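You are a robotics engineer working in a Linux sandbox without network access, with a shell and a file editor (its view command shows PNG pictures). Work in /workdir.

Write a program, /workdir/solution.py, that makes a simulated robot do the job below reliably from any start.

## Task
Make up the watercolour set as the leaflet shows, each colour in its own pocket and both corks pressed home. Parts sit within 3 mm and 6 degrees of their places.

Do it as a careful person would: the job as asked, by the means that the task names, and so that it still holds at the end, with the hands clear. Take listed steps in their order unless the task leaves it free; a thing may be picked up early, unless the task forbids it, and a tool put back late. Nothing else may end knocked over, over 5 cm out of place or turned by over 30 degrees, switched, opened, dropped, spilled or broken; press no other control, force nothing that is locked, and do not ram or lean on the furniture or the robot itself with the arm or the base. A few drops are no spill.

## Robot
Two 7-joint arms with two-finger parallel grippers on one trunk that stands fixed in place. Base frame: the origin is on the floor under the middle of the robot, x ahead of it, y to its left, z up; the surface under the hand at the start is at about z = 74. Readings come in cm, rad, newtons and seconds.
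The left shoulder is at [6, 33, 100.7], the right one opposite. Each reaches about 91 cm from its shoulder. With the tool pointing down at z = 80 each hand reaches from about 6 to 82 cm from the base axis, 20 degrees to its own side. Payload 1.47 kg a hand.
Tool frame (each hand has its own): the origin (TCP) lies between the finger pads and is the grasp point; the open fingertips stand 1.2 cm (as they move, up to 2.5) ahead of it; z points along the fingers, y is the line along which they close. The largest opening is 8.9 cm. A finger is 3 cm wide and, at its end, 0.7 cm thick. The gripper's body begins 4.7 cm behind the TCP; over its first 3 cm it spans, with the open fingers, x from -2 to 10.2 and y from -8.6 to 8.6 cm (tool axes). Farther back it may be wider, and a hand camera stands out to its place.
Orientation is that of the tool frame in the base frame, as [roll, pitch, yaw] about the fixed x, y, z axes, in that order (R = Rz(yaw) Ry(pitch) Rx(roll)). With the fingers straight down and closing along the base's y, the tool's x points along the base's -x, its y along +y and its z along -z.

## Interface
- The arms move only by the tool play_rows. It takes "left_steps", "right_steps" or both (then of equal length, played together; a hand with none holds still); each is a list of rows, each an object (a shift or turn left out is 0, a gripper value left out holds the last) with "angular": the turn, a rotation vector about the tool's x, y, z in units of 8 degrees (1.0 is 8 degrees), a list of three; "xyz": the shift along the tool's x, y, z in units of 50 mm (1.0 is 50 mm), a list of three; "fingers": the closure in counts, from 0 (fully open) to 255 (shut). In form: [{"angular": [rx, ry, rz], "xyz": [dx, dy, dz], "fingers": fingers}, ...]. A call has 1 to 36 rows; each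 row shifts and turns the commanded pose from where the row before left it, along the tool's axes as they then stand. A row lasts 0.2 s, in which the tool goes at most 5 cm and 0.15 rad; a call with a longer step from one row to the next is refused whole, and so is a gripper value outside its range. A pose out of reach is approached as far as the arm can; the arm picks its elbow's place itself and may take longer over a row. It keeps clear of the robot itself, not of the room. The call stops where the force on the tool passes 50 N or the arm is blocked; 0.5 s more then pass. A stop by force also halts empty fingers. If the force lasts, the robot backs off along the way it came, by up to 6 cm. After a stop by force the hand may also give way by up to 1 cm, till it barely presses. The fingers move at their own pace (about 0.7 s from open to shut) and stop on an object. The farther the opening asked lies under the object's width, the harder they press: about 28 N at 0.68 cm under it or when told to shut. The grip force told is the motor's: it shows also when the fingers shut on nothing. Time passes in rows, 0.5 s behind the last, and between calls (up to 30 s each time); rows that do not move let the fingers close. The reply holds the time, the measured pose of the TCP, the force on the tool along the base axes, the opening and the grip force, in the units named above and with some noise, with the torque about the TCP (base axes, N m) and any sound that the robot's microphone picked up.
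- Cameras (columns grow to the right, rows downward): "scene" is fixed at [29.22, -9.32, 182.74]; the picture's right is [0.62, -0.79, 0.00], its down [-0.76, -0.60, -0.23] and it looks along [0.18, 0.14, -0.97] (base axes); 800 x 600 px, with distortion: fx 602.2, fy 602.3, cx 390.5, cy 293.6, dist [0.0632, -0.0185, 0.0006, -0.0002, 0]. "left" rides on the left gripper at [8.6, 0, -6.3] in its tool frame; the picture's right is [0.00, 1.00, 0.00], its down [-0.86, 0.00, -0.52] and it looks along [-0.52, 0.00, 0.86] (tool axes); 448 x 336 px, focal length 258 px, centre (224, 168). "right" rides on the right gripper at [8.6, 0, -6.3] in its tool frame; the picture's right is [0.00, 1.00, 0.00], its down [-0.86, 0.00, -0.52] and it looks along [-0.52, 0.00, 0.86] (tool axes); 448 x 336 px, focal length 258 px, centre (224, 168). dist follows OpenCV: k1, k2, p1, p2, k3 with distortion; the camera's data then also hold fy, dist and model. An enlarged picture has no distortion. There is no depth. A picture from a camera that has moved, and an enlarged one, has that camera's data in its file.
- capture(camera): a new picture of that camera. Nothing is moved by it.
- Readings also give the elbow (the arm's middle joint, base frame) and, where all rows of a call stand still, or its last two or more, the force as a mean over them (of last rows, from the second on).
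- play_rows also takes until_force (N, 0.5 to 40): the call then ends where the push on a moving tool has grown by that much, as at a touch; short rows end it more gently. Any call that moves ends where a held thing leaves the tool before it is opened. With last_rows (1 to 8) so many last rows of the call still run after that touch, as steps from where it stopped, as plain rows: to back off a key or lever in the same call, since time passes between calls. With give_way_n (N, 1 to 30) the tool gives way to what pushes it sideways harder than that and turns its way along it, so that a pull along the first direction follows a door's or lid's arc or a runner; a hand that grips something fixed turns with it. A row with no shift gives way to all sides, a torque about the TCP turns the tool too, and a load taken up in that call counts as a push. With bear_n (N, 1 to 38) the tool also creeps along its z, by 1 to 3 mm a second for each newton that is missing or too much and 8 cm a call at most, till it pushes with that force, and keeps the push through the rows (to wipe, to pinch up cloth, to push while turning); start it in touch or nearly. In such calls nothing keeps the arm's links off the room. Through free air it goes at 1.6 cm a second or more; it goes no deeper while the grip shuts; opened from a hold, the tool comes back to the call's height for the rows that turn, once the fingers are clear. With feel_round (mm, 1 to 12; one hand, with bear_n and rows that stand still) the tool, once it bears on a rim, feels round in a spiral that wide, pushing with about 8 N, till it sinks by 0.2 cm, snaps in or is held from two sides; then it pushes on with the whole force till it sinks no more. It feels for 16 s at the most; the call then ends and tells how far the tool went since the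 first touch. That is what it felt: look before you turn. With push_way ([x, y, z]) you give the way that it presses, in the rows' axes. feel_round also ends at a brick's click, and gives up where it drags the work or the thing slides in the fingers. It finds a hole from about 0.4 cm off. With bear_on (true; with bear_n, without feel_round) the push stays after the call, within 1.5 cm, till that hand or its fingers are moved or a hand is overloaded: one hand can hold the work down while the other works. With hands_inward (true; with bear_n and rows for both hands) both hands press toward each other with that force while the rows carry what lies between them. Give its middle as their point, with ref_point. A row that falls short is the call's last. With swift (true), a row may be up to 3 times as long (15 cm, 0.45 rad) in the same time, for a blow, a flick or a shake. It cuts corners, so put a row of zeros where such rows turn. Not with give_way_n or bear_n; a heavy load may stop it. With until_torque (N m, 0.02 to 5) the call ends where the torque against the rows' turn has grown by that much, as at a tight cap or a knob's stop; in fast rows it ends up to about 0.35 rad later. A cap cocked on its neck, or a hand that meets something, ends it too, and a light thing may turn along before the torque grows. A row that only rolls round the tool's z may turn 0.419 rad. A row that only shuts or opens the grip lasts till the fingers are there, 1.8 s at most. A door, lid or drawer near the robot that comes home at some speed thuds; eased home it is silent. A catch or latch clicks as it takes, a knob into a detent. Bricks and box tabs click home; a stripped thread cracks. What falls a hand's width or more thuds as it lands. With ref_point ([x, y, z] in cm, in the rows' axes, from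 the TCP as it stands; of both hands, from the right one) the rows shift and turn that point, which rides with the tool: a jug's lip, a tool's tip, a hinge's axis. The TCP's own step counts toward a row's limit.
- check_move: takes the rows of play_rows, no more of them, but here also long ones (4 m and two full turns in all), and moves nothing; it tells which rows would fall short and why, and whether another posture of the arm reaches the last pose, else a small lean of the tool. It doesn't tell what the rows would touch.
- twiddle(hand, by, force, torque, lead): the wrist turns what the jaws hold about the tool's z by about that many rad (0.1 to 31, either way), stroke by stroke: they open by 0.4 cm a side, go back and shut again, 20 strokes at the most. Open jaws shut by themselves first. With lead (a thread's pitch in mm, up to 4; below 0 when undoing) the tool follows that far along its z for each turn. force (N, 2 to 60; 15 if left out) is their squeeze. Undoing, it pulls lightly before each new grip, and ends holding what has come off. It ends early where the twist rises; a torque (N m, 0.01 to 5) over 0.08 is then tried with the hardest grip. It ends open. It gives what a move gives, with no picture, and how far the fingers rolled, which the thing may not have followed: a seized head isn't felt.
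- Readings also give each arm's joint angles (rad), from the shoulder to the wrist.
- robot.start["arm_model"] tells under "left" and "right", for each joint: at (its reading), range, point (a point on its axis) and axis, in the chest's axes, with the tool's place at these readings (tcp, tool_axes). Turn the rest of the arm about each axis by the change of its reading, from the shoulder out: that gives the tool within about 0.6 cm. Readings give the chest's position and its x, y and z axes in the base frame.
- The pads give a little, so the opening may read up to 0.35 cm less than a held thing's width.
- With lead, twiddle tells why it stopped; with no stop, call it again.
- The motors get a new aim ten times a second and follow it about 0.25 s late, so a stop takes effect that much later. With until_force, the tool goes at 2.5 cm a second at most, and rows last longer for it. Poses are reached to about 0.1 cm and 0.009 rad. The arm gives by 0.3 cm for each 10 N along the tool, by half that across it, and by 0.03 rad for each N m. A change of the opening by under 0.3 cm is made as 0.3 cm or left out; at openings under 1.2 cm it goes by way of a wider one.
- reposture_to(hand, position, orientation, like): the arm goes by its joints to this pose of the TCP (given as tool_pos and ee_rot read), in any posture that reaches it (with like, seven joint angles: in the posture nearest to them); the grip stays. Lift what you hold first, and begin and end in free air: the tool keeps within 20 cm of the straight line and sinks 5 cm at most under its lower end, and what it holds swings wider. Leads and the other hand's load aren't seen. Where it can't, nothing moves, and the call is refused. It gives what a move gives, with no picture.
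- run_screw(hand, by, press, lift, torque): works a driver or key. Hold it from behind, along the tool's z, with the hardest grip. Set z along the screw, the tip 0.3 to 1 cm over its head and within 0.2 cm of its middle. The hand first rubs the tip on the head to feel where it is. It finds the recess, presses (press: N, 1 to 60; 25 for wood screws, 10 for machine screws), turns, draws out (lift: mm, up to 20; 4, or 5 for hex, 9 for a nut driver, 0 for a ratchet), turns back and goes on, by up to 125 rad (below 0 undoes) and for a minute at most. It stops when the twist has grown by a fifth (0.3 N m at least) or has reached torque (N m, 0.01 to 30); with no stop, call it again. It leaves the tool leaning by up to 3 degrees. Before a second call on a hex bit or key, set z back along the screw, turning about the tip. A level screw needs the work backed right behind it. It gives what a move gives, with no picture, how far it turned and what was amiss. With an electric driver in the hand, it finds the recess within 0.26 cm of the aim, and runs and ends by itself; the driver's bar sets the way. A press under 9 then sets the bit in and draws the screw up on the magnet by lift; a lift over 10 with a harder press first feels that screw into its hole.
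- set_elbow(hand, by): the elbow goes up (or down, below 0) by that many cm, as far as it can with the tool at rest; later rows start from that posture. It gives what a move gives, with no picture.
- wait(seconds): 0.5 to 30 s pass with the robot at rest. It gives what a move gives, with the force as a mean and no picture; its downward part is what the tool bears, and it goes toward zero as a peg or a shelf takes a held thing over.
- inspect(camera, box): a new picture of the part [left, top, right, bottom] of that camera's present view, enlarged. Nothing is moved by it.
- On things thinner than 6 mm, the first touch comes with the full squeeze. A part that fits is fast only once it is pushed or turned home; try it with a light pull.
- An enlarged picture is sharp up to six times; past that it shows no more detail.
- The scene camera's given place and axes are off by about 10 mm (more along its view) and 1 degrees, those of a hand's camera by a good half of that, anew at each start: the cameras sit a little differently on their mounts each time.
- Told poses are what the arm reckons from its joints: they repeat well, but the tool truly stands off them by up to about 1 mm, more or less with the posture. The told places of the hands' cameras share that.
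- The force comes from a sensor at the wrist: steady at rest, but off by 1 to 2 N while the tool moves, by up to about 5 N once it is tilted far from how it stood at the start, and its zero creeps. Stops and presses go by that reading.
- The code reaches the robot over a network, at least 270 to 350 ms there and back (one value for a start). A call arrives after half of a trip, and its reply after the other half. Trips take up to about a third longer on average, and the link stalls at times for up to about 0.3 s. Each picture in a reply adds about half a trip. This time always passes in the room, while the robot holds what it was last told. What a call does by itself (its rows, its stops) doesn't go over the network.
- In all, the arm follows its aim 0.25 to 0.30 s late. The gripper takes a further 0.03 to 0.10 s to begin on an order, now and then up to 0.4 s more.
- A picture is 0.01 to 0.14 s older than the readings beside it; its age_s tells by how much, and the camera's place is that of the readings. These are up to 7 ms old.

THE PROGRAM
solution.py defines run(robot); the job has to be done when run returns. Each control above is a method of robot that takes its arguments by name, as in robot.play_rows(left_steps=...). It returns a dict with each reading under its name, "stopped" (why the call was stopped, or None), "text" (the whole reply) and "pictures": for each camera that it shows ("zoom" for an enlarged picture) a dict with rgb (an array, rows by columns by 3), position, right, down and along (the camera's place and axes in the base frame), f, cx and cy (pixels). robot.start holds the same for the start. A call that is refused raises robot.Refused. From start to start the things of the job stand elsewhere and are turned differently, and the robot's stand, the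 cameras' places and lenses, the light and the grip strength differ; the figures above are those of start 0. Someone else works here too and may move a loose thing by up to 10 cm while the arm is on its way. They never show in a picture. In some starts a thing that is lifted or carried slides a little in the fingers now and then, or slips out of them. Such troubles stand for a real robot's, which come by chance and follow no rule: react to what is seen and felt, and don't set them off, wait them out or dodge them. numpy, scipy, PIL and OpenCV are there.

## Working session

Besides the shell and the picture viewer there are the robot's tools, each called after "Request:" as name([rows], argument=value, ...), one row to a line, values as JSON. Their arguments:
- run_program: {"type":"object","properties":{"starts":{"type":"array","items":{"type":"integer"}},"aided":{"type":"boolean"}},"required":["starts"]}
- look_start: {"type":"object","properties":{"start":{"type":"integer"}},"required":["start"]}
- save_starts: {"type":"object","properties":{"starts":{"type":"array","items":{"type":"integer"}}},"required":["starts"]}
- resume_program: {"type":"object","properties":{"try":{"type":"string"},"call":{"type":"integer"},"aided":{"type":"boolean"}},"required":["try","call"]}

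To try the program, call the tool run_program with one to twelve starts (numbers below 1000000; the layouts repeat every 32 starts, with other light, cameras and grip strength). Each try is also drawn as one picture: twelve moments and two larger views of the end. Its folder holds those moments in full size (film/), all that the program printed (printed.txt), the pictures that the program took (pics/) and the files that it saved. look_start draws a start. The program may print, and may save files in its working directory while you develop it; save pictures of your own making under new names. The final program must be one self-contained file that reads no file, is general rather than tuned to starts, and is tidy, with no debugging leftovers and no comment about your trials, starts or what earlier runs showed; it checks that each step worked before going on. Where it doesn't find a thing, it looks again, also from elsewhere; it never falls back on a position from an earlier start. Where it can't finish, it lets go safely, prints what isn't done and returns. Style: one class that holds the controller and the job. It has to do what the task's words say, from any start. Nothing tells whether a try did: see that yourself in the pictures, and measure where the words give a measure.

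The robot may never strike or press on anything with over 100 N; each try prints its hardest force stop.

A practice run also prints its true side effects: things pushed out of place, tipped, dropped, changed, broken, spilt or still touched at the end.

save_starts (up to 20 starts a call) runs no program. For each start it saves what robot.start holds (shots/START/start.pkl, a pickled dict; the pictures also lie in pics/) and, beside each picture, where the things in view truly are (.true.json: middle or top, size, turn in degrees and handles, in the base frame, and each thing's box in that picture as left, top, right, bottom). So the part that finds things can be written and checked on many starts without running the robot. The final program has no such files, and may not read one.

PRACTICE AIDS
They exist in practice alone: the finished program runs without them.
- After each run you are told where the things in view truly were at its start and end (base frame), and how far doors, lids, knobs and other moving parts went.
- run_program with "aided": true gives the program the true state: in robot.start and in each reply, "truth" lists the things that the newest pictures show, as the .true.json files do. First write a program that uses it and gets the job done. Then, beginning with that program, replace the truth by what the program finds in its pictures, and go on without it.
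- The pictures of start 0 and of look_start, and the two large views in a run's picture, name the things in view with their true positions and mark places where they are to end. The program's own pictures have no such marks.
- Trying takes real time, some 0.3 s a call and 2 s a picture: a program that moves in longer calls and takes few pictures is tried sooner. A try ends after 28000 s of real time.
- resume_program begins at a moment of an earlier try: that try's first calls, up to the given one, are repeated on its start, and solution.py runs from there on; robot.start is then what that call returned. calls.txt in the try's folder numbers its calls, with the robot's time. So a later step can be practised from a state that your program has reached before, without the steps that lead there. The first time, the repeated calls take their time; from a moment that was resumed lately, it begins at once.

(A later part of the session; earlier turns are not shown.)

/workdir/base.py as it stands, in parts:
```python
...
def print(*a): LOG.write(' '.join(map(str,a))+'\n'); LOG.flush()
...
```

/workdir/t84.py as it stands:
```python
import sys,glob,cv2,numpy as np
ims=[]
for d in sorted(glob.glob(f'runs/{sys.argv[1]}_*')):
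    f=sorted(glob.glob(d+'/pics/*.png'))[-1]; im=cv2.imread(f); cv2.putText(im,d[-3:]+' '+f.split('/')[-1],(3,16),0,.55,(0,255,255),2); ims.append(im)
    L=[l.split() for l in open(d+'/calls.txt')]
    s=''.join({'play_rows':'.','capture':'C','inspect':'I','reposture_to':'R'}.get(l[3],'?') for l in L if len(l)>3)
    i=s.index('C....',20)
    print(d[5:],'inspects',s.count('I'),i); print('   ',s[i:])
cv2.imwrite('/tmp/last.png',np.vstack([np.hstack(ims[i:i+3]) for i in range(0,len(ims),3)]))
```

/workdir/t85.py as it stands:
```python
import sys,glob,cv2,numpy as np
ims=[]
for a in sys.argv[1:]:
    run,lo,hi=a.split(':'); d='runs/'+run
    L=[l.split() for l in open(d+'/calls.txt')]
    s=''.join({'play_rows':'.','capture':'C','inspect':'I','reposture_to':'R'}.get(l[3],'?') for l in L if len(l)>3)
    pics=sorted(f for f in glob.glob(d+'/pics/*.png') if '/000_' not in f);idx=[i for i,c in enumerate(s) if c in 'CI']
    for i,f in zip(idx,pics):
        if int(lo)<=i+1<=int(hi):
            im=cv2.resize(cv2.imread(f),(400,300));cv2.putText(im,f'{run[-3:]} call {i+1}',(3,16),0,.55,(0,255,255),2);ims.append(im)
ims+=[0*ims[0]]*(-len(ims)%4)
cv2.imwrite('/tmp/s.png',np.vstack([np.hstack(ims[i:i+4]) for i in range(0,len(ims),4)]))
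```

Request:
run_program(starts=[440,441,442,443,444,445,446,447,448,449,450,451])

```text
start 440: the program ran to its end; ended at 554 s after 271 calls; force stops 0; side effects: none; picture: runs/045_start440/film.png
truly, at the start (base frame, cm): beech paint block middle [57.0, -15.7, 76.1], turned 11.0 degrees; yellow paint pan middle [62.6, 8.9, 74.9], turned 127.0 degrees; orange paint pan middle [51.2, 17.0, 74.9], turned 54.0 degrees; red paint pan middle [60.9, 16.6, 74.9], turned 16.0 degrees; pink paint pan middle [55.8, 32.6, 74.9], turned -32.0 degrees; purple paint pan middle [64.2, -0.4, 74.9], turned 48.0 degrees; blue paint pan middle [52.6, 3.7, 74.9], turned 7.0 degrees; green paint pan middle [69.6, 22.1, 74.9], turned 78.0 degrees; black paint pan middle [50.7, 30.6, 74.9], turned -2.0 degrees; teal water jar middle [77.4, -26.9, 76.0], turned -30.0 degrees; grey water jar middle [69.0, -42.0, 76.0], turned 6.0 degrees; mixing dish middle [60.0, -45.9, 74.9], turned 47.0 degrees; wash brush middle [60.5, -31.1, 80.9], turned -99.0 degrees; cork stopper middle [49.5, -32.0, 75.0], turned 74.0 degrees; cork stopper middle [80.7, -37.6, 75.0], turned -164.0 degrees; drilled brush block middle [60.5, -31.1, 75.5], turned -99.0 degrees
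truly, at the end (base frame, cm): beech paint block middle [57.1, -15.7, 76.1], turned 11.0 degrees; yellow paint pan middle [45.0, -14.6, 76.7], turned 11.0 degrees; orange paint pan middle [48.9, -13.9, 76.7], turned 11.0 degrees; red paint pan middle [52.8, -13.1, 76.7], turned 11.0 degrees; pink paint pan middle [56.8, -12.2, 76.7], turned 11.0 degrees; purple paint pan middle [46.3, -21.3, 76.7], turned 11.0 degrees; blue paint pan middle [50.2, -20.5, 76.7], turned 11.0 degrees; green paint pan middle [54.2, -19.7, 76.7], turned 11.0 degrees; black paint pan middle [58.1, -18.9, 76.7], turned 11.0 degrees; teal water jar middle [61.9, -11.0, 77.8], turned -13.0 degrees; grey water jar middle [67.8, -9.9, 77.8], turned 35.0 degrees; mixing dish middle [64.0, -18.0, 76.7], turned 29.0 degrees; wash brush middle [69.9, -16.8, 82.1], turned -87.0 degrees; cork stopper middle [61.9, -11.0, 80.0], turned 123.0 degrees; cork stopper middle [67.8, -9.9, 80.0], turned -140.0 degrees; drilled brush block middle [60.5, -31.1, 75.5], turned -99.0 degrees
The set is made up.

start 441: the program ran to its end; ended at 538 s after 269 calls; force stops 0; side effects: none; picture: runs/045_start441/film.png
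truly, at the start (base frame, cm): beech paint block middle [62.2, 3.9, 76.1], turned -96.0 degrees; yellow paint pan middle [57.6, 26.1, 74.9], turned -113.0 degrees; orange paint pan middle [42.8, 40.3, 74.9], turned -96.0 degrees; red paint pan middle [74.3, 5.9, 74.9], turned 85.0 degrees; pink paint pan middle [67.5, 55.6, 74.9], turned 105.0 degrees; purple paint pan middle [41.5, 12.1, 74.9], turned 168.0 degrees; blue paint pan middle [44.4, 33.8, 74.9], turned -174.0 degrees; green paint pan middle [45.9, 26.2, 74.9], turned 61.0 degrees; black paint pan middle [50.9, 50.0, 74.9], turned 123.0 degrees; teal water jar middle [76.0, -13.3, 76.0], turned -111.0 degrees; grey water jar middle [71.6, -22.2, 76.0], turned 136.0 degrees; mixing dish middle [45.3, -7.7, 74.9], turned 38.0 degrees; wash brush middle [60.6, -17.9, 80.9], turned -95.0 degrees; cork stopper middle [52.4, -30.0, 75.0], turned -139.0 degrees; cork stopper middle [62.5, -27.6, 75.0], turned 2.0 degrees; drilled brush block middle [60.6, -17.9, 75.5], turned -95.0 degrees
truly, at the end (base frame, cm): beech paint block middle [62.2, 3.9, 76.1], turned -96.0 degrees; yellow paint pan middle [66.7, 15.1, 76.7], turned -96.0 degrees; orange paint pan middle [66.3, 11.1, 76.7], turned 84.0 degrees; red paint pan middle [65.9, 7.1, 76.7], turned 84.0 degrees; pink paint pan middle [65.6, 3.1, 76.7], turned -96.0 degrees; purple paint pan middle [60.0, 15.8, 76.7], turned -96.0 degrees; blue paint pan middle [59.6, 11.8, 76.7], turned 84.0 degrees; green paint pan middle [59.2, 7.8, 76.7], turned -96.0 degrees; black paint pan middle [58.8, 3.8, 76.7], turned 84.0 degrees; teal water jar middle [65.3, -2.1, 77.8], turned -70.0 degrees; grey water jar middle [64.7, -8.0, 77.8], turned -180.0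 degrees; mixing dish middle [58.0, -2.2, 76.7], turned 51.0 degrees; wash brush middle [57.4, -8.2, 82.1], turned -85.0 degrees; cork stopper middle [64.7, -8.0, 80.0], turned -105.0 degrees; cork stopper middle [65.3, -2.1, 80.0], turned 24.0 degrees
The set is made up.

start 442: the program ran to its end; ended at 613 s after 289 calls; force stops 0; side effects: none; picture: runs/045_start442/film.png
truly, at the start (base frame, cm): beech paint block middle [66.5, -2.8, 76.1], turned -60.0 degrees; yellow paint pan middle [53.5, 23.3, 74.9], turned 140.0 degrees; orange paint pan middle [44.3, 19.7, 74.9], turned -18.0 degrees; red paint pan middle [48.9, -14.9, 74.9], turned 145.0 degrees; pink paint pan middle [44.5, 41.9, 74.9], turned -50.0 degrees; purple paint pan middle [54.5, 31.8, 74.9], turned -166.0 degrees; blue paint pan middle [44.6, 32.3, 74.9], turned -8.0 degrees; green paint pan middle [41.4, -3.6, 74.9], turned 5.0 degrees; black paint pan middle [65.6, 21.1, 74.9], turned 77.0 degrees; teal water jar middle [47.1, 0.2, 76.0], turned 16.0 degrees; grey water jar middle [49.1, -38.1, 76.0], turned 62.0 degrees; mixing dish middle [60.7, -46.6, 74.9], turned 3.0 degrees; wash brush middle [74.1, -27.9, 80.9], turned -80.0 degrees; cork stopper middle [52.0, -26.9, 75.0], turned 24.0 degrees; cork stopper middle [75.2, -39.0, 75.0], turned -141.0 degrees; drilled brush block middle [74.1, -27.9, 75.5], turned -80.0 degrees
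truly, at the end (base frame, cm): beech paint block middle [66.5, -2.8, 76.1], turned -60.0 degrees; yellow paint pan middle [63.6, 9.0, 76.7], turned 120.0 degrees; orange paint pan middle [65.6, 5.5, 76.7], turned -60.0 degrees; red paint pan middle [67.6, 2.1, 76.7], turned 120.0 degrees; pink paint pan middle [69.6, -1.4, 76.7], turned -60.0 degrees; purple paint pan middle [57.7, 5.6, 76.7], turned 120.0 degrees; blue paint pan middle [59.7, 2.1, 76.7], turned -59.0 degrees; green paint pan middle [61.7, -1.4, 76.7], turned -60.0 degrees; black paint pan middle [63.7, -4.8, 76.7], turned -60.0 degrees; teal water jar middle [72.5, -5.7, 77.8], turned 1.0 degrees; grey water jar middle [75.5, -11.0, 77.8], turned 46.0 degrees; mixing dish middle [66.6, -10.1, 76.7], turned 4.0 degrees; wash brush middle [69.7, -15.2, 82.1], turned -69.0 degrees; cork stopper middle [72.5, -5.7, 80.0], turned 39.0 degrees; cork stopper middle [75.5, -11.0, 80.0], turned -118.0 degrees
The set is made up.

start 443: the program ran to its end; ended at 866 s after 376 calls; force stops 0; side effects: none; picture: runs/045_start443/film.png
truly, at the start (base frame, cm): beech paint block middle [56.4, -2.0, 76.1], turned -85.0 degrees; yellow paint pan middle [42.0, 13.3, 74.9], turned -37.0 degrees; orange paint pan middle [37.6, 46.9, 74.9], turned -132.0 degrees; red paint pan middle [41.6, 1.3, 74.9], turned -70.0 degrees; pink paint pan middle [41.0, 22.7, 74.9], turned -26.0 degrees; purple paint pan middle [48.6, 19.1, 74.9], turned 34.0 degrees; blue paint pan middle [65.3, 17.1, 74.9], turned -74.0 degrees; green paint pan middle [38.9, 30.9, 74.9], turned -78.0 degrees; black paint pan middle [45.0, 42.6, 74.9], turned 106.0 degrees; teal water jar middle [44.4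, -22.1, 76.0], turned -128.0 degrees; grey water jar middle [37.1, -5.5, 76.0], turned 164.0 degrees; mixing dish middle [35.8, -14.1, 74.9], turned -74.0 degrees; wash brush middle [70.6, -16.0, 80.9], turned -94.0 degrees; cork stopper middle [43.9, -7.4, 75.0], turned -152.0 degrees; cork stopper middle [36.3, -40.7, 75.0], turned -153.0 degrees; drilled brush block middle [70.6, -16.0, 75.5], turned -94.0 degrees
truly, at the end (base frame, cm): beech paint block middle [56.4, -2.0, 76.1], turned -85.0 degrees; yellow paint pan middle [58.8, 9.9, 76.7], turned -85.0 degrees; orange paint pan middle [59.1, 5.9, 76.7], turned 95.0 degrees; red paint pan middle [59.5, 1.9, 76.7], turned 95.0 degrees; pink paint pan middle [59.8, -2.1, 76.7], turned -85.0 degrees; purple paint pan middle [52.0, 9.3, 76.7], turned 95.0 degrees; blue paint pan middle [52.4, 5.3, 76.7], turned -85.0 degrees; green paint pan middle [52.7, 1.4, 76.7], turned -85.0 degrees; black paint pan middle [53.1, -2.6, 76.7], turned 95.0 degrees; teal water jar middle [60.5, -7.3, 77.8], turned -124.0 degrees; grey water jar middle [61.0, -13.2, 77.8], turned 164.0 degrees; mixing dish middle [53.3, -8.7, 76.7], turned -50.0 degrees; wash brush middle [53.8, -14.6, 82.1], turned -95.0 degrees; cork stopper middle [60.5, -7.3, 80.0], turned -142.0 degrees; cork stopper middle [61.0, -13.2, 80.0], turned -110.0 degrees
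The set is made up.

start 444: the program ran to its end; ended at 550 s after 284 calls; force stops 0; side effects: none; picture: runs/045_start444/film.png
truly, at the start (base frame, cm): beech paint block middle [60.0, -1.4, 76.1], turned -87.0 degrees; yellow paint pan middle [78.3, 14.1, 74.9], turned 171.0 degrees; orange paint pan middle [61.2, 38.9, 74.9], turned 146.0 degrees; red paint pan middle [47.3, 20.4, 74.9], turned -69.0 degrees; pink paint pan middle [48.2, 50.6, 74.9], turned 125.0 degrees; purple paint pan middle [71.8, -5.0, 74.9], turned -126.0 degrees; blue paint pan middle [53.4, 39.3, 74.9], turned 74.0 degrees; green paint pan middle [41.4, 21.2, 74.9], turned 4.0 degrees; black paint pan middle [61.5, 17.8, 74.9], turned -130.0 degrees; teal water jar middle [67.1, -27.1, 76.0], turned -156.0 degrees; grey water jar middle [42.6, 2.5, 76.0], turned 119.0 degrees; mixing dish middle [46.4, -5.8, 74.9], turned 44.0 degrees; wash brush middle [73.7, -16.5, 80.9], turned -60.0 degrees; cork stopper middle [41.7, -34.7, 75.0], turned 43.0 degrees; cork stopper middle [65.2, -36.9, 75.0], turned 170.0 degrees; drilled brush block middle [73.7, -16.5, 75.5], turned -60.0 degrees
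truly, at the end (base frame, cm): beech paint block middle [60.0, -1.4, 76.1], turned -87.0 degrees; yellow paint pan middle [62.8, 10.4, 76.7], turned 93.0 degrees; orange paint pan middle [63.0, 6.3, 76.7], turned 93.0 degrees; red paint pan middle [63.2, 2.4, 76.7], turned -87.0 degrees; pink paint pan middle [63.4, -1.6, 76.7], turned 93.0 degrees; purple paint pan middle [56.0, 10.1, 76.7], turned -87.0 degrees; blue paint pan middle [56.2, 6.0, 76.7], turned -87.0 degrees; green paint pan middle [56.4, 2.1, 76.7], turned -87.0 degrees; black paint pan middle [56.6, -2.0, 76.7], turned 93.0 degrees; teal water jar middle [63.9, -6.8, 77.8], turned -108.0 degrees; grey water jar middle [64.2, -12.8, 77.8], turned 125.0 degrees; mixing dish middle [56.7, -8.0, 76.7], turned 66.0 degrees; wash brush middle [57.0, -14.0, 82.1], turned -53.0 degrees; cork stopper middle [64.2, -12.8, 80.0], turned 50.0 degrees; cork stopper middle [63.9, -6.8, 80.0], turned -163.0 degrees
The set is made up.

start 445: the program ran to its end; ended at 583 s after 275 calls; force stops 0; side effects: none; picture: runs/045_start445/film.png
truly, at the start (base frame, cm): beech paint block middle [63.9, 0.8, 76.1], turned -87.0 degrees; yellow paint pan middle [62.4, 31.5, 74.9], turned -130.0 degrees; orange paint pan middle [62.2, 48.8, 74.9], turned -106.0 degrees; red paint pan middle [71.3, 29.0, 74.9], turned 34.0 degrees; pink paint pan middle [54.3, 32.3, 74.9], turned 17.0 degrees; purple paint pan middle [45.7, 2.3, 74.9], turned 117.0 degrees; blue paint pan middle [51.1, -6.2, 74.9], turned -107.0 degrees; green paint pan middle [51.0, 22.7, 74.9], turned -130.0 degrees; black paint pan middle [58.1, 25.3, 74.9], turned -130.0 degrees; teal water jar middle [49.1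, 14.8, 76.0], turned 172.0 degrees; grey water jar middle [76.6, -2.1, 76.0], turned -43.0 degrees; mixing dish middle [65.8, -43.3, 74.9], turned -149.0 degrees; wash brush middle [60.6, -29.6, 80.9], turned -110.0 degrees; cork stopper middle [55.0, -22.0, 75.0], turned 76.0 degrees; cork stopper middle [51.6, -14.1, 75.0], turned 93.0 degrees; drilled brush block middle [60.6, -29.6, 75.5], turned -110.0 degrees
truly, at the end (base frame, cm): beech paint block middle [63.9, 0.8, 76.1], turned -87.0 degrees; yellow paint pan middle [66.7, 12.6, 76.7], turned -87.0 degrees; orange paint pan middle [66.9, 8.6, 76.7], turned 93.0 degrees; red paint pan middle [67.1, 4.6, 76.7], turned -87.0 degrees; pink paint pan middle [67.3, 0.6, 76.7], turned -87.0 degrees; purple paint pan middle [59.9, 12.2, 76.7], turned 93.0 degrees; blue paint pan middle [60.1, 8.2, 76.7], turned -87.0 degrees; green paint pan middle [60.3, 4.2, 76.7], turned 93.0 degrees; black paint pan middle [60.5, 0.3, 76.7], turned 93.0 degrees; teal water jar middle [67.8, -4.7, 77.8], turned 149.0 degrees; grey water jar middle [68.1, -10.6, 77.8], turned -17.0 degrees; mixing dish middle [60.6, -5.8, 76.7], turned -82.0 degrees; wash brush middle [60.9, -11.8, 82.1], turned -92.0 degrees; cork stopper middle [68.1, -10.6, 80.0], turned 68.0 degrees; cork stopper middle [67.8, -4.7, 80.0], turned 65.0 degrees; drilled brush block middle [60.6, -29.6, 75.5], turned -110.0 degrees
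The set is made up.

start 446: the program ran to its end; ended at 560 s after 273 calls; force stops 0; side effects: none; picture: runs/045_start446/film.png
truly, at the start (base frame, cm): beech paint block middle [67.7, -9.8, 76.1], turned -93.0 degrees; yellow paint pan middle [53.2, -7.0, 74.9], turned -44.0 degrees; orange paint pan middle [62.4, 9.6, 74.9], turned -108.0 degrees; red paint pan middle [67.8, 30.0, 74.9], turned -151.0 degrees; pink paint pan middle [62.4, 15.5, 74.9], turned -94.0 degrees; purple paint pan middle [53.9, -14.9, 74.9], turned 154.0 degrees; blue paint pan middle [45.4, -13.5, 74.9], turned -1.0 degrees; green paint pan middle [77.2, 36.3, 74.9], turned 141.0 degrees; black paint pan middle [59.7, 29.2, 74.9], turned -93.0 degrees; teal water jar middle [81.9, -27.5, 76.0], turned -170.0 degrees; grey water jar middle [53.5, -24.4, 76.0], turned -17.0 degrees; mixing dish middle [72.5, -59.3, 74.9], turned 86.0 degrees; wash brush middle [61.6, -33.5, 80.9], turned -53.0 degrees; cork stopper middle [79.0, -16.6, 75.0], turned -168.0 degrees; cork stopper middle [52.2, -36.8, 75.0], turned -164.0 degrees; drilled brush block middle [61.6, -33.5, 75.5], turned -53.0 degrees
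truly, at the end (base frame, cm): beech paint block middle [67.7, -9.8, 76.1], turned -93.0 degrees; yellow paint pan middle [71.7, 1.6, 76.7], turned -93.0 degrees; orange paint pan middle [71.4, -2.4, 76.7], turned -93.0 degrees; red paint pan middle [71.2, -6.3, 76.7], turned -93.0 degrees; pink paint pan middle [71.0, -10.4, 76.7], turned -93.0 degrees; purple paint pan middle [64.8, 1.9, 76.7], turned 87.0 degrees; blue paint pan middle [64.6, -2.0, 76.7], turned 87.0 degrees; green paint pan middle [64.4, -6.0, 76.7], turned 87.0 degrees; black paint pan middle [64.3, -10.0, 76.7], turned -93.0 degrees; teal water jar middle [71.0, -15.6, 77.8], turned -173.0 degrees; grey water jar middle [70.7, -21.5, 77.8], turned 28.0 degrees; mixing dish middle [63.7, -16.0, 76.7], turned 154.0 degrees; wash brush middle [63.4, -22.0, 82.1], turned -42.0 degrees; cork stopper middle [70.7, -21.5, 80.0], turned -170.0 degrees; cork stopper middle [71.0, -15.6, 80.0], turned -144.0 degrees; drilled brush block middle [61.6, -33.4, 75.5], turned -53.0 degrees
The set is made up.

start 447: the program ran to its end; ended at 602 s after 293 calls; force stops 0; side effects: none; picture: runs/045_start447/film.png
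truly, at the start (base frame, cm): beech paint block middle [65.5, -17.2, 76.1], turned -70.0 degrees; yellow paint pan middle [64.0, 10.5, 74.9], turned -179.0 degrees; orange paint pan middle [45.8, 7.6, 74.9], turned 149.0 degrees; red paint pan middle [46.2, 1.4, 74.9], turned -58.0 degrees; pink paint pan middle [55.5, 14.1, 74.9], turned -109.0 degrees; purple paint pan middle [69.1, 6.2, 74.9], turned 100.0 degrees; blue paint pan middle [76.9, 26.0, 74.9], turned 59.0 degrees; green paint pan middle [44.0, 15.5, 74.9], turned 65.0 degrees; black paint pan middle [62.7, 19.9, 74.9], turned -31.0 degrees; teal water jar middle [48.6, -45.8, 76.0], turned -175.0 degrees; grey water jar middle [43.4, -28.5, 76.0], turned 40.0 degrees; mixing dish middle [56.9, -56.9, 74.9], turned 165.0 degrees; wash brush middle [72.7, -39.6, 80.9], turned -80.0 degrees; cork stopper middle [55.1, -44.1, 75.0], turned -69.0 degrees; cork stopper middle [44.3, -16.7, 75.0], turned 78.0 degrees; drilled brush block middle [72.7, -39.6, 75.5], turned -80.0 degrees
truly, at the end (base frame, cm): beech paint block middle [65.5, -17.2, 76.1], turned -70.0 degrees; yellow paint pan middle [64.8, -5.2, 76.7], turned 110.0 degrees; orange paint pan middle [66.1, -8.9, 76.7], turned 110.0 degrees; red paint pan middle [67.5, -12.7, 76.7], turned 110.0 degrees; pink paint pan middle [68.8, -16.4, 76.7], turned 110.0 degrees; purple paint pan middle [58.4, -7.5, 76.7], turned 110.0 degrees; blue paint pan middle [59.7, -11.2, 76.7], turned -70.0 degrees; green paint pan middle [61.1, -14.9, 76.7], turned 110.0 degrees; black paint pan middle [62.4, -18.7, 76.7], turned -70.0 degrees; teal water jar middle [70.8, -21.2, 77.8], turned -133.0 degrees; grey water jar middle [72.8, -26.9, 77.8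], turned 8.0 degrees; mixing dish middle [64.2, -24.4, 76.7], turned 169.0 degrees; wash brush middle [66.2, -30.1, 82.1], turned -72.0 degrees; cork stopper middle [70.8, -21.2, 80.0], turned -47.0 degrees; cork stopper middle [72.8, -26.9, 80.0], turned 75.0 degrees; drilled brush block middle [72.7, -39.6, 75.5], turned -80.0 degrees
The set is made up.

start 448: the program ran to its end; ended at 526 s after 267 calls; force stops 0; side effects: none; picture: runs/045_start448/film.png
truly, at the start (base frame, cm): beech paint block middle [50.7, -6.5, 76.1], turned 100.0 degrees; yellow paint pan middle [69.2, 8.4, 74.9], turned -95.0 degrees; orange paint pan middle [68.7, 20.5, 74.9], turned -88.0 degrees; red paint pan middle [48.4, 22.7, 74.9], turned -2.0 degrees; pink paint pan middle [54.9, 38.1, 74.9], turned 128.0 degrees; purple paint pan middle [37.3, 21.3, 74.9], turned 136.0 degrees; blue paint pan middle [35.7, 0.2, 74.9], turned 96.0 degrees; green paint pan middle [57.2, 15.5, 74.9], turned 107.0 degrees; black paint pan middle [63.6, 34.4, 74.9], turned -101.0 degrees; teal water jar middle [64.0, 1.1, 76.0], turned 179.0 degrees; grey water jar middle [40.2, -31.2, 76.0], turned -14.0 degrees; mixing dish middle [42.2, -46.0, 74.9], turned 98.0 degrees; wash brush middle [56.0, -30.9, 80.9], turned -73.0 degrees; cork stopper middle [68.6, -9.8, 75.0], turned 78.0 degrees; cork stopper middle [36.6, -9.6, 75.0], turned 64.0 degrees; drilled brush block middle [56.0, -30.9, 75.5], turned -73.0 degrees
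truly, at the end (base frame, cm): beech paint block middle [50.7, -6.4, 76.1], turned 100.0 degrees; yellow paint pan middle [49.3, -18.4, 76.7], turned -80.0 degrees; orange paint pan middle [48.6, -14.5, 76.7], turned -80.0 degrees; red paint pan middle [47.9, -10.5, 76.7], turned -80.0 degrees; pink paint pan middle [47.3, -6.6, 76.7], turned 100.0 degrees; purple paint pan middle [56.0, -17.3, 76.7], turned 100.0 degrees; blue paint pan middle [55.3, -13.3, 76.7], turned 100.0 degrees; green paint pan middle [54.6, -9.4, 76.7], turned 100.0 degrees; black paint pan middle [54.0, -5.5, 76.7], turned 100.0 degrees; teal water jar middle [46.2, -1.5, 77.8], turned 152.0 degrees; grey water jar middle [45.2, 4.4, 77.8], turned 9.0 degrees; mixing dish middle [53.2, 0.4, 76.7], turned -176.0 degrees; wash brush middle [52.1, 6.4, 82.1], turned -36.0 degrees; cork stopper middle [46.2, -1.5, 80.0], turned 81.0 degrees; cork stopper middle [45.2, 4.4, 80.0], turned 113.0 degrees; drilled brush block middle [56.0, -30.9, 75.5], turned -73.0 degrees
The set is made up.

start 449: the program ran to its end; ended at 533 s after 268 calls; force stops 0; side effects: none; picture: runs/045_start449/film.png
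truly, at the start (base frame, cm): beech paint block middle [72.3, 24.3, 76.1], turned -93.0 degrees; yellow paint pan middle [47.3, 49.2, 74.9], turned 24.0 degrees; orange paint pan middle [42.8, 18.5, 74.9], turned -174.0 degrees; red paint pan middle [57.8, 18.1, 74.9], turned 149.0 degrees; pink paint pan middle [48.0, 38.8, 74.9], turned 112.0 degrees; purple paint pan middle [42.8, -11.3, 74.9], turned -71.0 degrees; blue paint pan middle [44.0, 8.3, 74.9], turned -109.0 degrees; green paint pan middle [41.5, 28.0, 74.9], turned 30.0 degrees; black paint pan middle [49.8, 27.5, 74.9], turned 41.0 degrees; teal water jar middle [50.1, -16.6, 76.0], turned -173.0 degrees; grey water jar middle [71.6, -15.9, 76.0], turned -44.0 degrees; mixing dish middle [48.1, -27.1, 74.9], turned -83.0 degrees; wash brush middle [60.3, -24.3, 80.9], turned -88.0 degrees; cork stopper middle [52.3, 7.4, 75.0], turned -126.0 degrees; cork stopper middle [56.5, -6.8, 75.0], turned -53.0 degrees; drilled brush block middle [60.3, -24.3, 75.5], turned -88.0 degrees
truly, at the end (base frame, cm): beech paint block middle [72.3, 24.3, 76.1], turned -93.0 degrees; yellow paint pan middle [76.3, 35.6, 76.7], turned 87.0 degrees; orange paint pan middle [76.1, 31.7, 76.7], turned -93.0 degrees; red paint pan middle [75.9, 27.7, 76.7], turned 87.0 degrees; pink paint pan middle [75.6, 23.7, 76.7], turned 87.0 degrees; purple paint pan middle [69.5, 36.1, 76.7], turned -93.0 degrees; blue paint pan middle [69.3, 32.0, 76.7], turned 87.0 degrees; green paint pan middle [69.1, 28.0, 76.7], turned -93.0 degrees; black paint pan middle [68.8, 24.1, 76.7], turned -93.0 degrees; teal water jar middle [75.6, 18.5, 77.8], turned -122.0 degrees; grey water jar middle [75.3, 12.5, 77.8], turned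 20.0 degrees; mixing dish middle [68.3, 18.1, 76.7], turned -57.0 degrees; wash brush middle [68.0, 12.1, 82.1], turned -60.0 degrees; cork stopper middle [75.3, 12.5, 80.0], turned -99.0 degrees; cork stopper middle [75.6, 18.5, 80.0], turned -26.0 degrees; drilled brush block middle [60.3, -24.3, 75.5], turned -88.0 degrees
The set is made up.

start 450: the program ran to its end; ended at 534 s after 267 calls; force stops 0; side effects: none; picture: runs/045_start450/film.png
truly, at the start (base frame, cm): beech paint block middle [57.4, 4.4, 76.1], turned -176.0 degrees; yellow paint pan middle [45.3, 34.6, 74.9], turned -104.0 degrees; orange paint pan middle [63.8, 18.1, 74.9], turned -67.0 degrees; red paint pan middle [63.5, 30.2, 74.9], turned 151.0 degrees; pink paint pan middle [46.5, 21.3, 74.9], turned 9.0 degrees; purple paint pan middle [49.2, -9.5, 74.9], turned 57.0 degrees; blue paint pan middle [60.3, 37.8, 74.9], turned 113.0 degrees; green paint pan middle [40.9, 18.6, 74.9], turned 28.0 degrees; black paint pan middle [46.6, 48.4, 74.9], turned 173.0 degrees; teal water jar middle [52.5, -16.6, 76.0], turned 16.0 degrees; grey water jar middle [40.9, -15.2, 76.0], turned -135.0 degrees; mixing dish middle [61.7, -9.1, 74.9], turned -80.0 degrees; wash brush middle [61.0, -22.4, 80.9], turned -122.0 degrees; cork stopper middle [47.9, -45.4, 75.0], turned 131.0 degrees; cork stopper middle [70.0, -42.1, 75.0], turned -157.0 degrees; drilled brush block middle [61.0, -22.4, 75.5], turned -122.0 degrees
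truly, at the end (base frame, cm): beech paint block middle [57.4, 4.4, 76.1], turned -176.0 degrees; yellow paint pan middle [69.1, 1.8, 76.7], turned -176.0 degrees; orange paint pan middle [65.2, 1.5, 76.7], turned 4.0 degrees; red paint pan middle [61.2, 1.2, 76.7], turned -175.0 degrees; pink paint pan middle [57.2, 1.0, 76.7], turned 4.0 degrees; purple paint pan middle [68.7, 8.5, 76.7], turned 4.0 degrees; blue paint pan middle [64.7, 8.3, 76.7], turned -176.0 degrees; green paint pan middle [60.7, 8.0, 76.7], turned 4.0 degrees; black paint pan middle [56.8, 7.8, 76.7], turned -176.0 degrees; teal water jar middle [52.1, 0.4, 77.8], turned 58.0 degrees; grey water jar middle [46.1, 0.0, 77.8], turned -120.0 degrees; mixing dish middle [50.7, 7.5, 76.7], turned -46.0 degrees; wash brush middle [44.7, 7.1, 82.1], turned -87.0 degrees; cork stopper middle [46.1, 0.0, 80.0], turned -172.0 degrees; cork stopper middle [52.1, 0.4, 80.0], turned -112.0 degrees; drilled brush block middle [61.0, -22.4, 75.5], turned -122.0 degrees
The set is made up.

start 451: the program ran to its end; ended at 519 s after 273 calls; force stops 0; side effects: none; picture: runs/045_start451/film.png
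truly, at the start (base frame, cm): beech paint block middle [46.9, -7.3, 76.1], turned -94.0 degrees; yellow paint pan middle [58.1, 39.5, 74.9], turned -65.0 degrees; orange paint pan middle [62.3, 2.2, 74.9], turned 164.0 degrees; red paint pan middle [60.5, 18.0, 74.9], turned 165.0 degrees; pink paint pan middle [42.5, 16.7, 74.9], turned -26.0 degrees; purple paint pan middle [74.0, 22.1, 74.9], turned -54.0 degrees; blue paint pan middle [54.8, 18.1, 74.9], turned -80.0 degrees; green paint pan middle [73.5, 5.3, 74.9], turned 135.0 degrees; black paint pan middle [47.9, 26.7, 74.9], turned 34.0 degrees; teal water jar middle [52.0, -46.8, 76.0], turned 17.0 degrees; grey water jar middle [75.0, -13.6, 76.0], turned 141.0 degrees; mixing dish middle [71.9, -44.8, 74.9], turned -166.0 degrees; wash brush middle [68.9, -28.8, 80.9], turned -86.0 degrees; cork stopper middle [45.2, -27.4, 75.0], turned 79.0 degrees; cork stopper middle [54.8, -29.8, 75.0], turned 45.0 degrees; drilled brush block middle [68.9, -28.8, 75.5], turned -86.0 degrees
truly, at the end (base frame, cm): beech paint block middle [46.9, -7.3, 76.1], turned -94.0 degrees; yellow paint pan middle [51.1, 4.0, 76.7], turned -94.0 degrees; orange paint pan middle [50.8, 0.1, 76.7], turned 86.0 degrees; red paint pan middle [50.5, -3.9, 76.7], turned 86.0 degrees; pink paint pan middle [50.2, -7.9, 76.7], turned -94.0 degrees; purple paint pan middle [44.3, 4.5, 76.7], turned -94.0 degrees; blue paint pan middle [44.0, 0.6, 76.7], turned -94.0 degrees; green paint pan middle [43.7, -3.4, 76.7], turned 86.0 degrees; black paint pan middle [43.4, -7.4, 76.7], turned -94.0 degrees; teal water jar middle [50.1, -13.1, 77.8], turned 88.0 degrees; grey water jar middle [49.7, -19.1, 77.8], turned 173.0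 degrees; mixing dish middle [42.8, -13.5, 76.7], turned -113.0 degrees; wash brush middle [42.4, -19.5, 82.1], turned -70.0 degrees; cork stopper middle [49.7, -19.1, 80.0], turned 77.0 degrees; cork stopper middle [50.1, -13.1, 80.0], turned 65.0 degrees; drilled brush block middle [68.9, -28.8, 75.5], turned -86.0 degrees
The set is made up.
```

```bash
cd /workdir && python3 t84.py 045 && cat > /tmp/m.py <<'E'
import numpy as np
seats=np.array([(-11.6,3.4),(-7.6,3.4),(-3.6,3.4),(.4,3.4),(-11.6,-3.4),(-7.6,-3.4),(-3.6,-3.4),(.4,-3.4),(5.6,3.6),(11.6,3.6),(6.4,-3.6),(12.4,-3.6)])
D={440:"57.1 -15.7 11 45.0 -14.6 48.9 -13.9 52.8 -13.1 56.8 -12.2 46.3 -21.3 50.2 -20.5 54.2 -19.7 58.1 -18.9 61.9 -11.0 67.8 -9.9 64.0 -18.0 69.9 -16.8",
441:"62.2 3.9 -96 66.7 15.1 66.3 11.1 65.9 7.1 65.6 3.1 60.0 15.8 59.6 11.8 59.2 7.8 58.8 3.8 65.3 -2.1 64.7 -8.0 58.0 -2.2 57.4 -8.2",
442:"66.5 -2.8 -60 63.6 9.0 65.6 5.5 67.6 2.1 69.6 -1.4 57.7 5.6 59.7 2.1 61.7 -1.4 63.7 -4.8 72.5 -5.7 75.5 -11.0 66.6 -10.1 69.7 -15.2",
443:"56.4 -2.0 -85 58.8 9.9 59.1 5.9 59.5 1.9 59.8 -2.1 52.0 9.3 52.4 5.3 52.7 1.4 53.1 -2.6 60.5 -7.3 61.0 -13.2 53.3 -8.7 53.8 -14.6",
444:"60.0 -1.4 -87 62.8 10.4 63.0 6.3 63.2 2.4 63.4 -1.6 56.0 10.1 56.2 6.0 56.4 2.1 56.6 -2.0 63.9 -6.8 64.2 -12.8 56.7 -8.0 57.0 -14.0",
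445:"63.9 0.8 -87 66.7 12.6 66.9 8.6 67.1 4.6 67.3 0.6 59.9 12.2 60.1 8.2 60.3 4.2 60.5 0.3 67.8 -4.7 68.1 -10.6 60.6 -5.8 60.9 -11.8",
446:"67.7 -9.8 -93 71.7 1.6 71.4 -2.4 71.2 -6.3 71.0 -10.4 64.8 1.9 64.6 -2.0 64.4 -6.0 64.3 -10.0 71.0 -15.6 70.7 -21.5 63.7 -16.0 63.4 -22.0",
447:"65.5 -17.2 -70 64.8 -5.2 66.1 -8.9 67.5 -12.7 68.8 -16.4 58.4 -7.5 59.7 -11.2 61.1 -14.9 62.4 -18.7 70.8 -21.2 72.8 -26.9 64.2 -24.4 66.2 -30.1",
448:"50.7 -6.4 100 49.3 -18.4 48.6 -14.5 47.9 -10.5 47.3 -6.6 56.0 -17.3 55.3 -13.3 54.6 -9.4 54.0 -5.5 46.2 -1.5 45.2 4.4 53.2 0.4 52.1 6.4",
449:"72.3 24.3 -93 76.3 35.6 76.1 31.7 75.9 27.7 75.6 23.7 69.5 36.1 69.3 32.0 69.1 28.0 68.8 24.1 75.6 18.5 75.3 12.5 68.3 18.1 68.0 12.1",
450:"57.4 4.4 -176 69.1 1.8 65.2 1.5 61.2 1.2 57.2 1.0 68.7 8.5 64.7 8.3 60.7 8.0 56.8 7.8 52.1 0.4 46.1 0.0 50.7 7.5 44.7 7.1",
451:"46.9 -7.3 -94 51.1 4.0 50.8 0.1 50.5 -3.9 50.2 -7.9 44.3 4.5 44.0 0.6 43.7 -3.4 43.4 -7.4 50.1 -13.1 49.7 -19.1 42.8 -13.5 42.4 -19.5"}
for k,s in D.items():
    v=np.array(s.split(),float);a=np.radians(v[2]);R=np.array([[np.cos(a),-np.sin(a)],[np.sin(a),np.cos(a)]])
    print(k,round(10*np.linalg.norm((v[3:].reshape(-1,2)-v[:2])@R-seats,axis=1).max(),1),'mm',end='; ')
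E
python3 /tmp/m.py
```

```text
045_start440 inspects 25 45
    C.....IC..I..C..C.....IC..I..C.C.....IC..I..C..R.C.....IC..I..C.C.....IC..I..C.C.....IC..I..C.C.....IC..I..C.C.....IC..I..C..C.....IC..I..C.C.....IC..I..C.C.....IC.........C.C.....IC.........C.C.....IC..I..C.C.....IC....C.C.C.
045_start441 inspects 25 45
    C.....IC..I..C.C.....IC..I..C.C.....IC..I..C.C.....IC..I..C.C.....IC..I..C.C.....IC..I..C.C.....IC..I..C.C.....IC..I..C..C.....IC..I..C.C.....IC..I..C.C.....IC.........C.C.....IC.........C.C.....IC..I..C.C.....IC....C.C.C..R
045_start442 inspects 25 45
    C.....IC..I..C.C.....IC..I..C.C.......C.C.C.C.C..R.C.....IC..I..C.C.....IC..I..C.C.....IC..I..C.C.....IC..I..C.C.....IC..I..C.C.....IC..I..C..C.....IC..I..C.C.....IC..I..C.C.....IC.........C.C.....IC.........C..R.C.....IC..I..C.C.....IC....C.C.
045_start443 inspects 25 47
    C.....IC..I..C.C.....IC..I..C.C.......C.C.C.C.C.C.C.C.C.C........C.C.C.C.C..R...........C.C.C.C.C.........C.C.C.C.C............C.C.C.C.C.C.....IC..I..C.C.....IC..I..C.C.....IC..I..C.C.....IC..I..C.C.....IC..I..C.C.....IC..I..C.C.....IC..I..C.C.....IC..I..C.C.....IC.........C..C.....IC.........C.C.....IC..I..C.C.....IC....C.C.C.
045_start444 inspects 25 45
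    C.....IC..I..C.C.....IC..I..C.C.....IC..I..C.C.....IC..I..C.C.....IC..I..C.C......C.C.C.C.C.C.....IC..I..C.C.....IC..I..C.C.....IC..I..C..C.....IC..I..C.C.....IC..I..C.C.....IC.........C.C.....IC.........C.C.....IC..I..C.C.....IC....C.C..R
045_start445 inspects 25 45
    C.....IC..I..C.C.....IC..I..C.C.....IC..I..C.C.....IC..I..C.C.....IC..I..C.C.....IC..I..C.C.....IC..I..C.C.....IC..I..C.C.....IC..I..C..C.....IC..I..C.C.C..C.....IC.........C..R.C.....IC.........C.C.....IC..I..C.C.....IC....C.C..R
045_start446 inspects 25 45
    C.....IC..I..C..C.....IC..I..C..C.....IC..I..C..C.....IC..I..C.C.....IC..I..C.C.....IC..I..C..C.....IC..I..C.C.....IC..I..C..C.....IC..I..C.C.....IC..I..C.C.....IC.........C.C.....IC.........C.R.C.....IC..I..C.C.....IC....C.C.C.
045_start447 inspects 25 65
    C.....IC..I..C.C.....IC..I..C..C.....IC..I..C.C.....IC..I..C.C.....IC..I..C..R.C.....IC..I..C.C.....IC..I..C.C.....IC..I..C..C.....IC..I..C.C.....IC..I..C.C.....IC.........C.C.....IC.........C.C.....IC..I..C.C.....IC....C.C.C..R
045_start448 inspects 25 45
    C.....IC..I..C.C.....IC..I..C.C.....IC..I..C.C.....IC..I..C.C.....IC..I..C.C.....IC..I..C.C.....IC..I..C.C.....IC..I..C.C.....IC..I..C.C.....IC..I..C..C.....IC.........C.C.....IC.........C.C.....IC..I..C.C.....IC....C.C.C.
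045_start449 inspects 25 45
    C.....IC..I..C.C.....IC..I..C.C.....IC..I..C.C.....IC..I..C.C.....IC..I..C.C.....IC..I..C.C.....IC..I..C.C.....IC..I..C.C.....IC..I..C.C.....IC..I..C.C.....IC.........C.C.....IC.........C.C.....IC..I..C.C.....IC....C.C.C..R
045_start450 inspects 25 45
    C.....IC..I..C.C.....IC..I..C.C.....IC..I..C.C.....IC..I..C.C.....IC..I..C.C.....IC..I..C.C.....IC..I..C.C.....IC..I..C.C.....IC..I..C.C.....IC..I..C..C.....IC.........C.C.....IC.........C.C.....IC..I..C.C.....IC....C.C.C.
045_start451 inspects 25 49
    C.....IC..I..C.C.....IC..I..C.C.....IC..I..C.C.....IC..I..C.C.....IC..I..C.C.....IC..I..C.C.....IC..I..C.C.....IC..I..C..R.C.....IC..I..C.C.....IC..I..C.C.....IC.........C.C.....IC.........C.C.....IC..I..C.C.....IC....C.C.C.
440 1.3 mm; 441 1.6 mm; 442 1.8 mm; 443 1.2 mm; 444 0.9 mm; 445 1.0 mm; 446 1.3 mm; 447 1.6 mm; 448 1.4 mm; 449 1.1 mm; 450 1.1 mm; 451 1.0 mm; 
```

View /workdir/runs/045_start443/film.png

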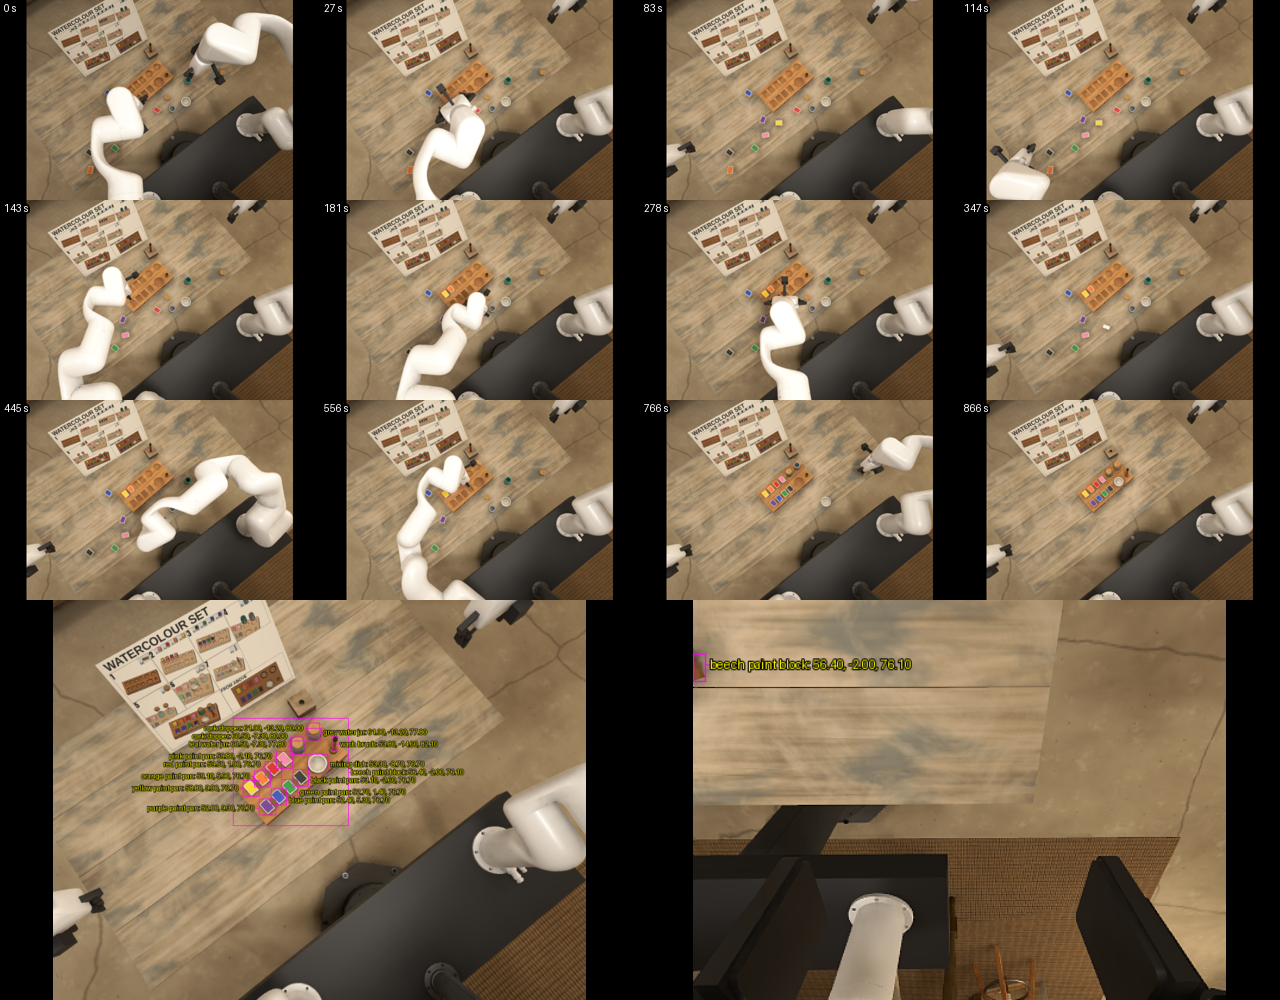

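```bash
cd /workdir && python3 t85.py 045_start442:76:76 045_start442:84:86 045_start442:96:96 045_start443:78:78 045_start443:86:86 045_start443:100:102 045_start443:115:115 045_start443:138:138 045_start443:157:157 045_start443:178:178 045_start443:186:186 045_start444:121:121 045_start444:128:130 045_start445:197:203; cmp solution.py /tmp/solution_v045.py && cmp solution.py final.py && echo final-in-place; grep -c "^class " solution.py
```

```text
final-in-place
1
```

View /tmp/s.png

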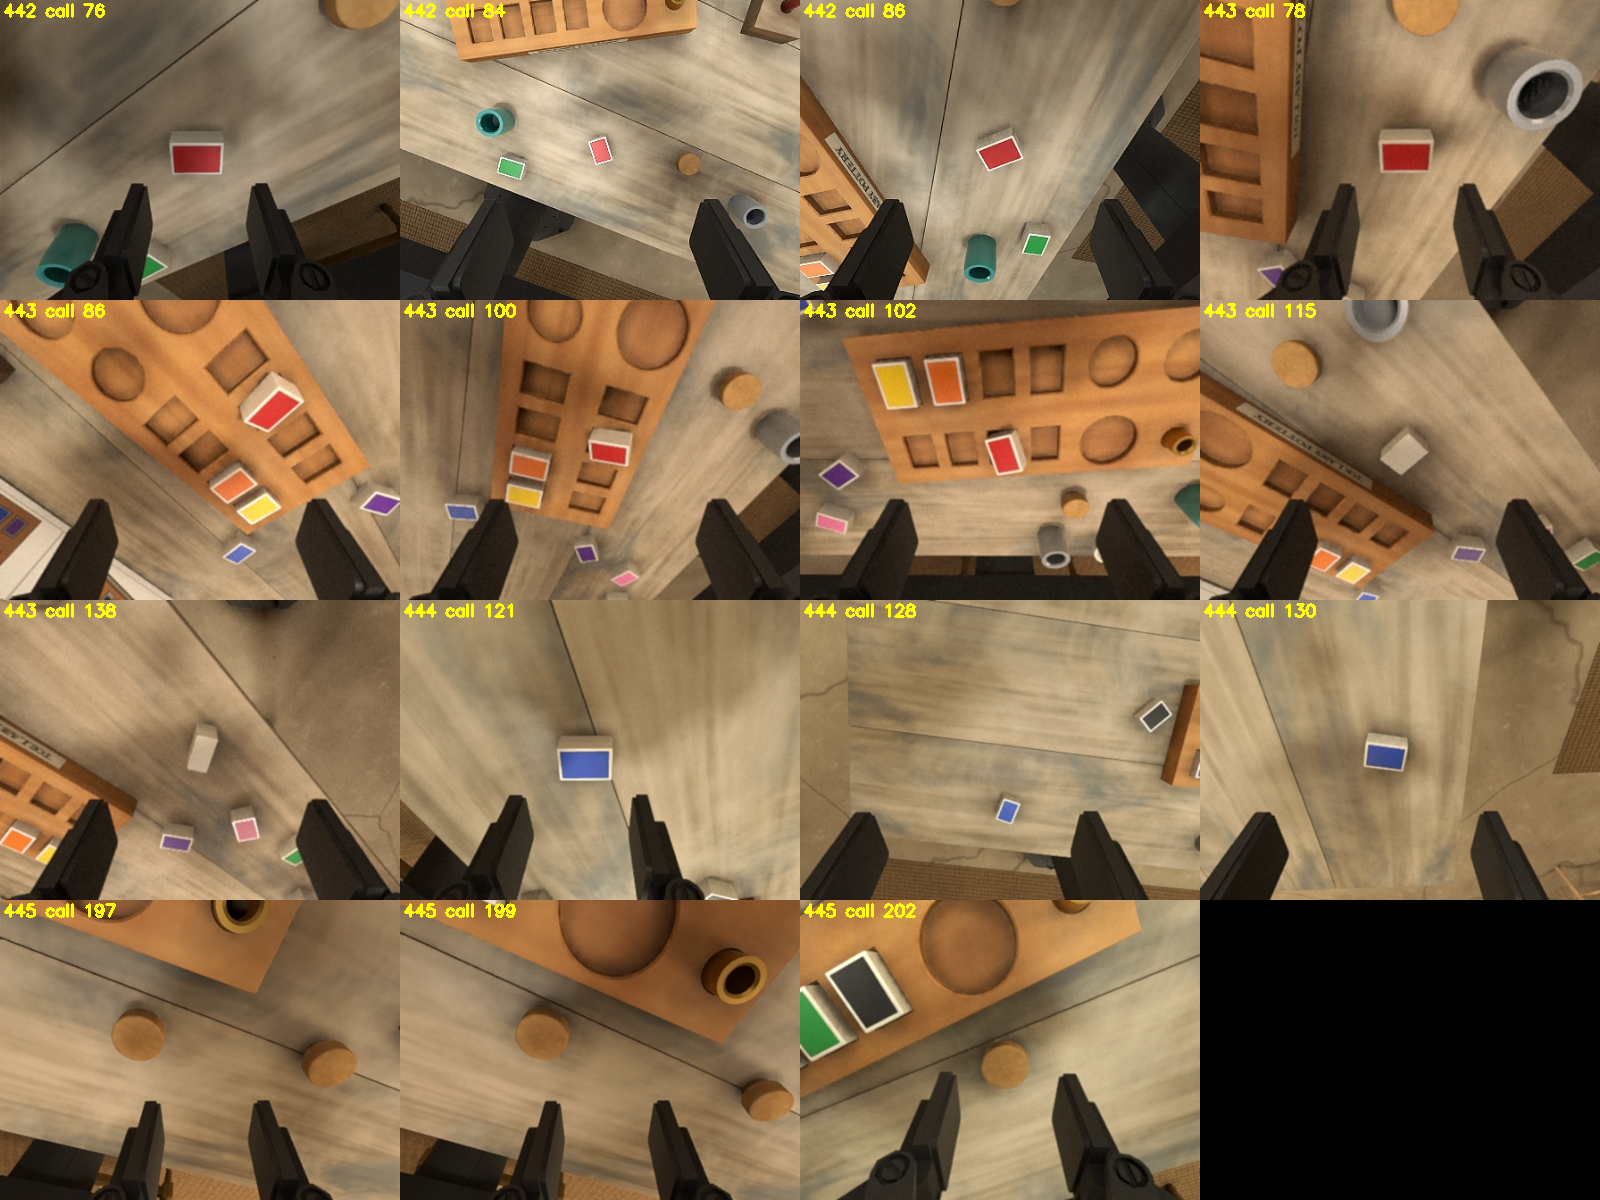

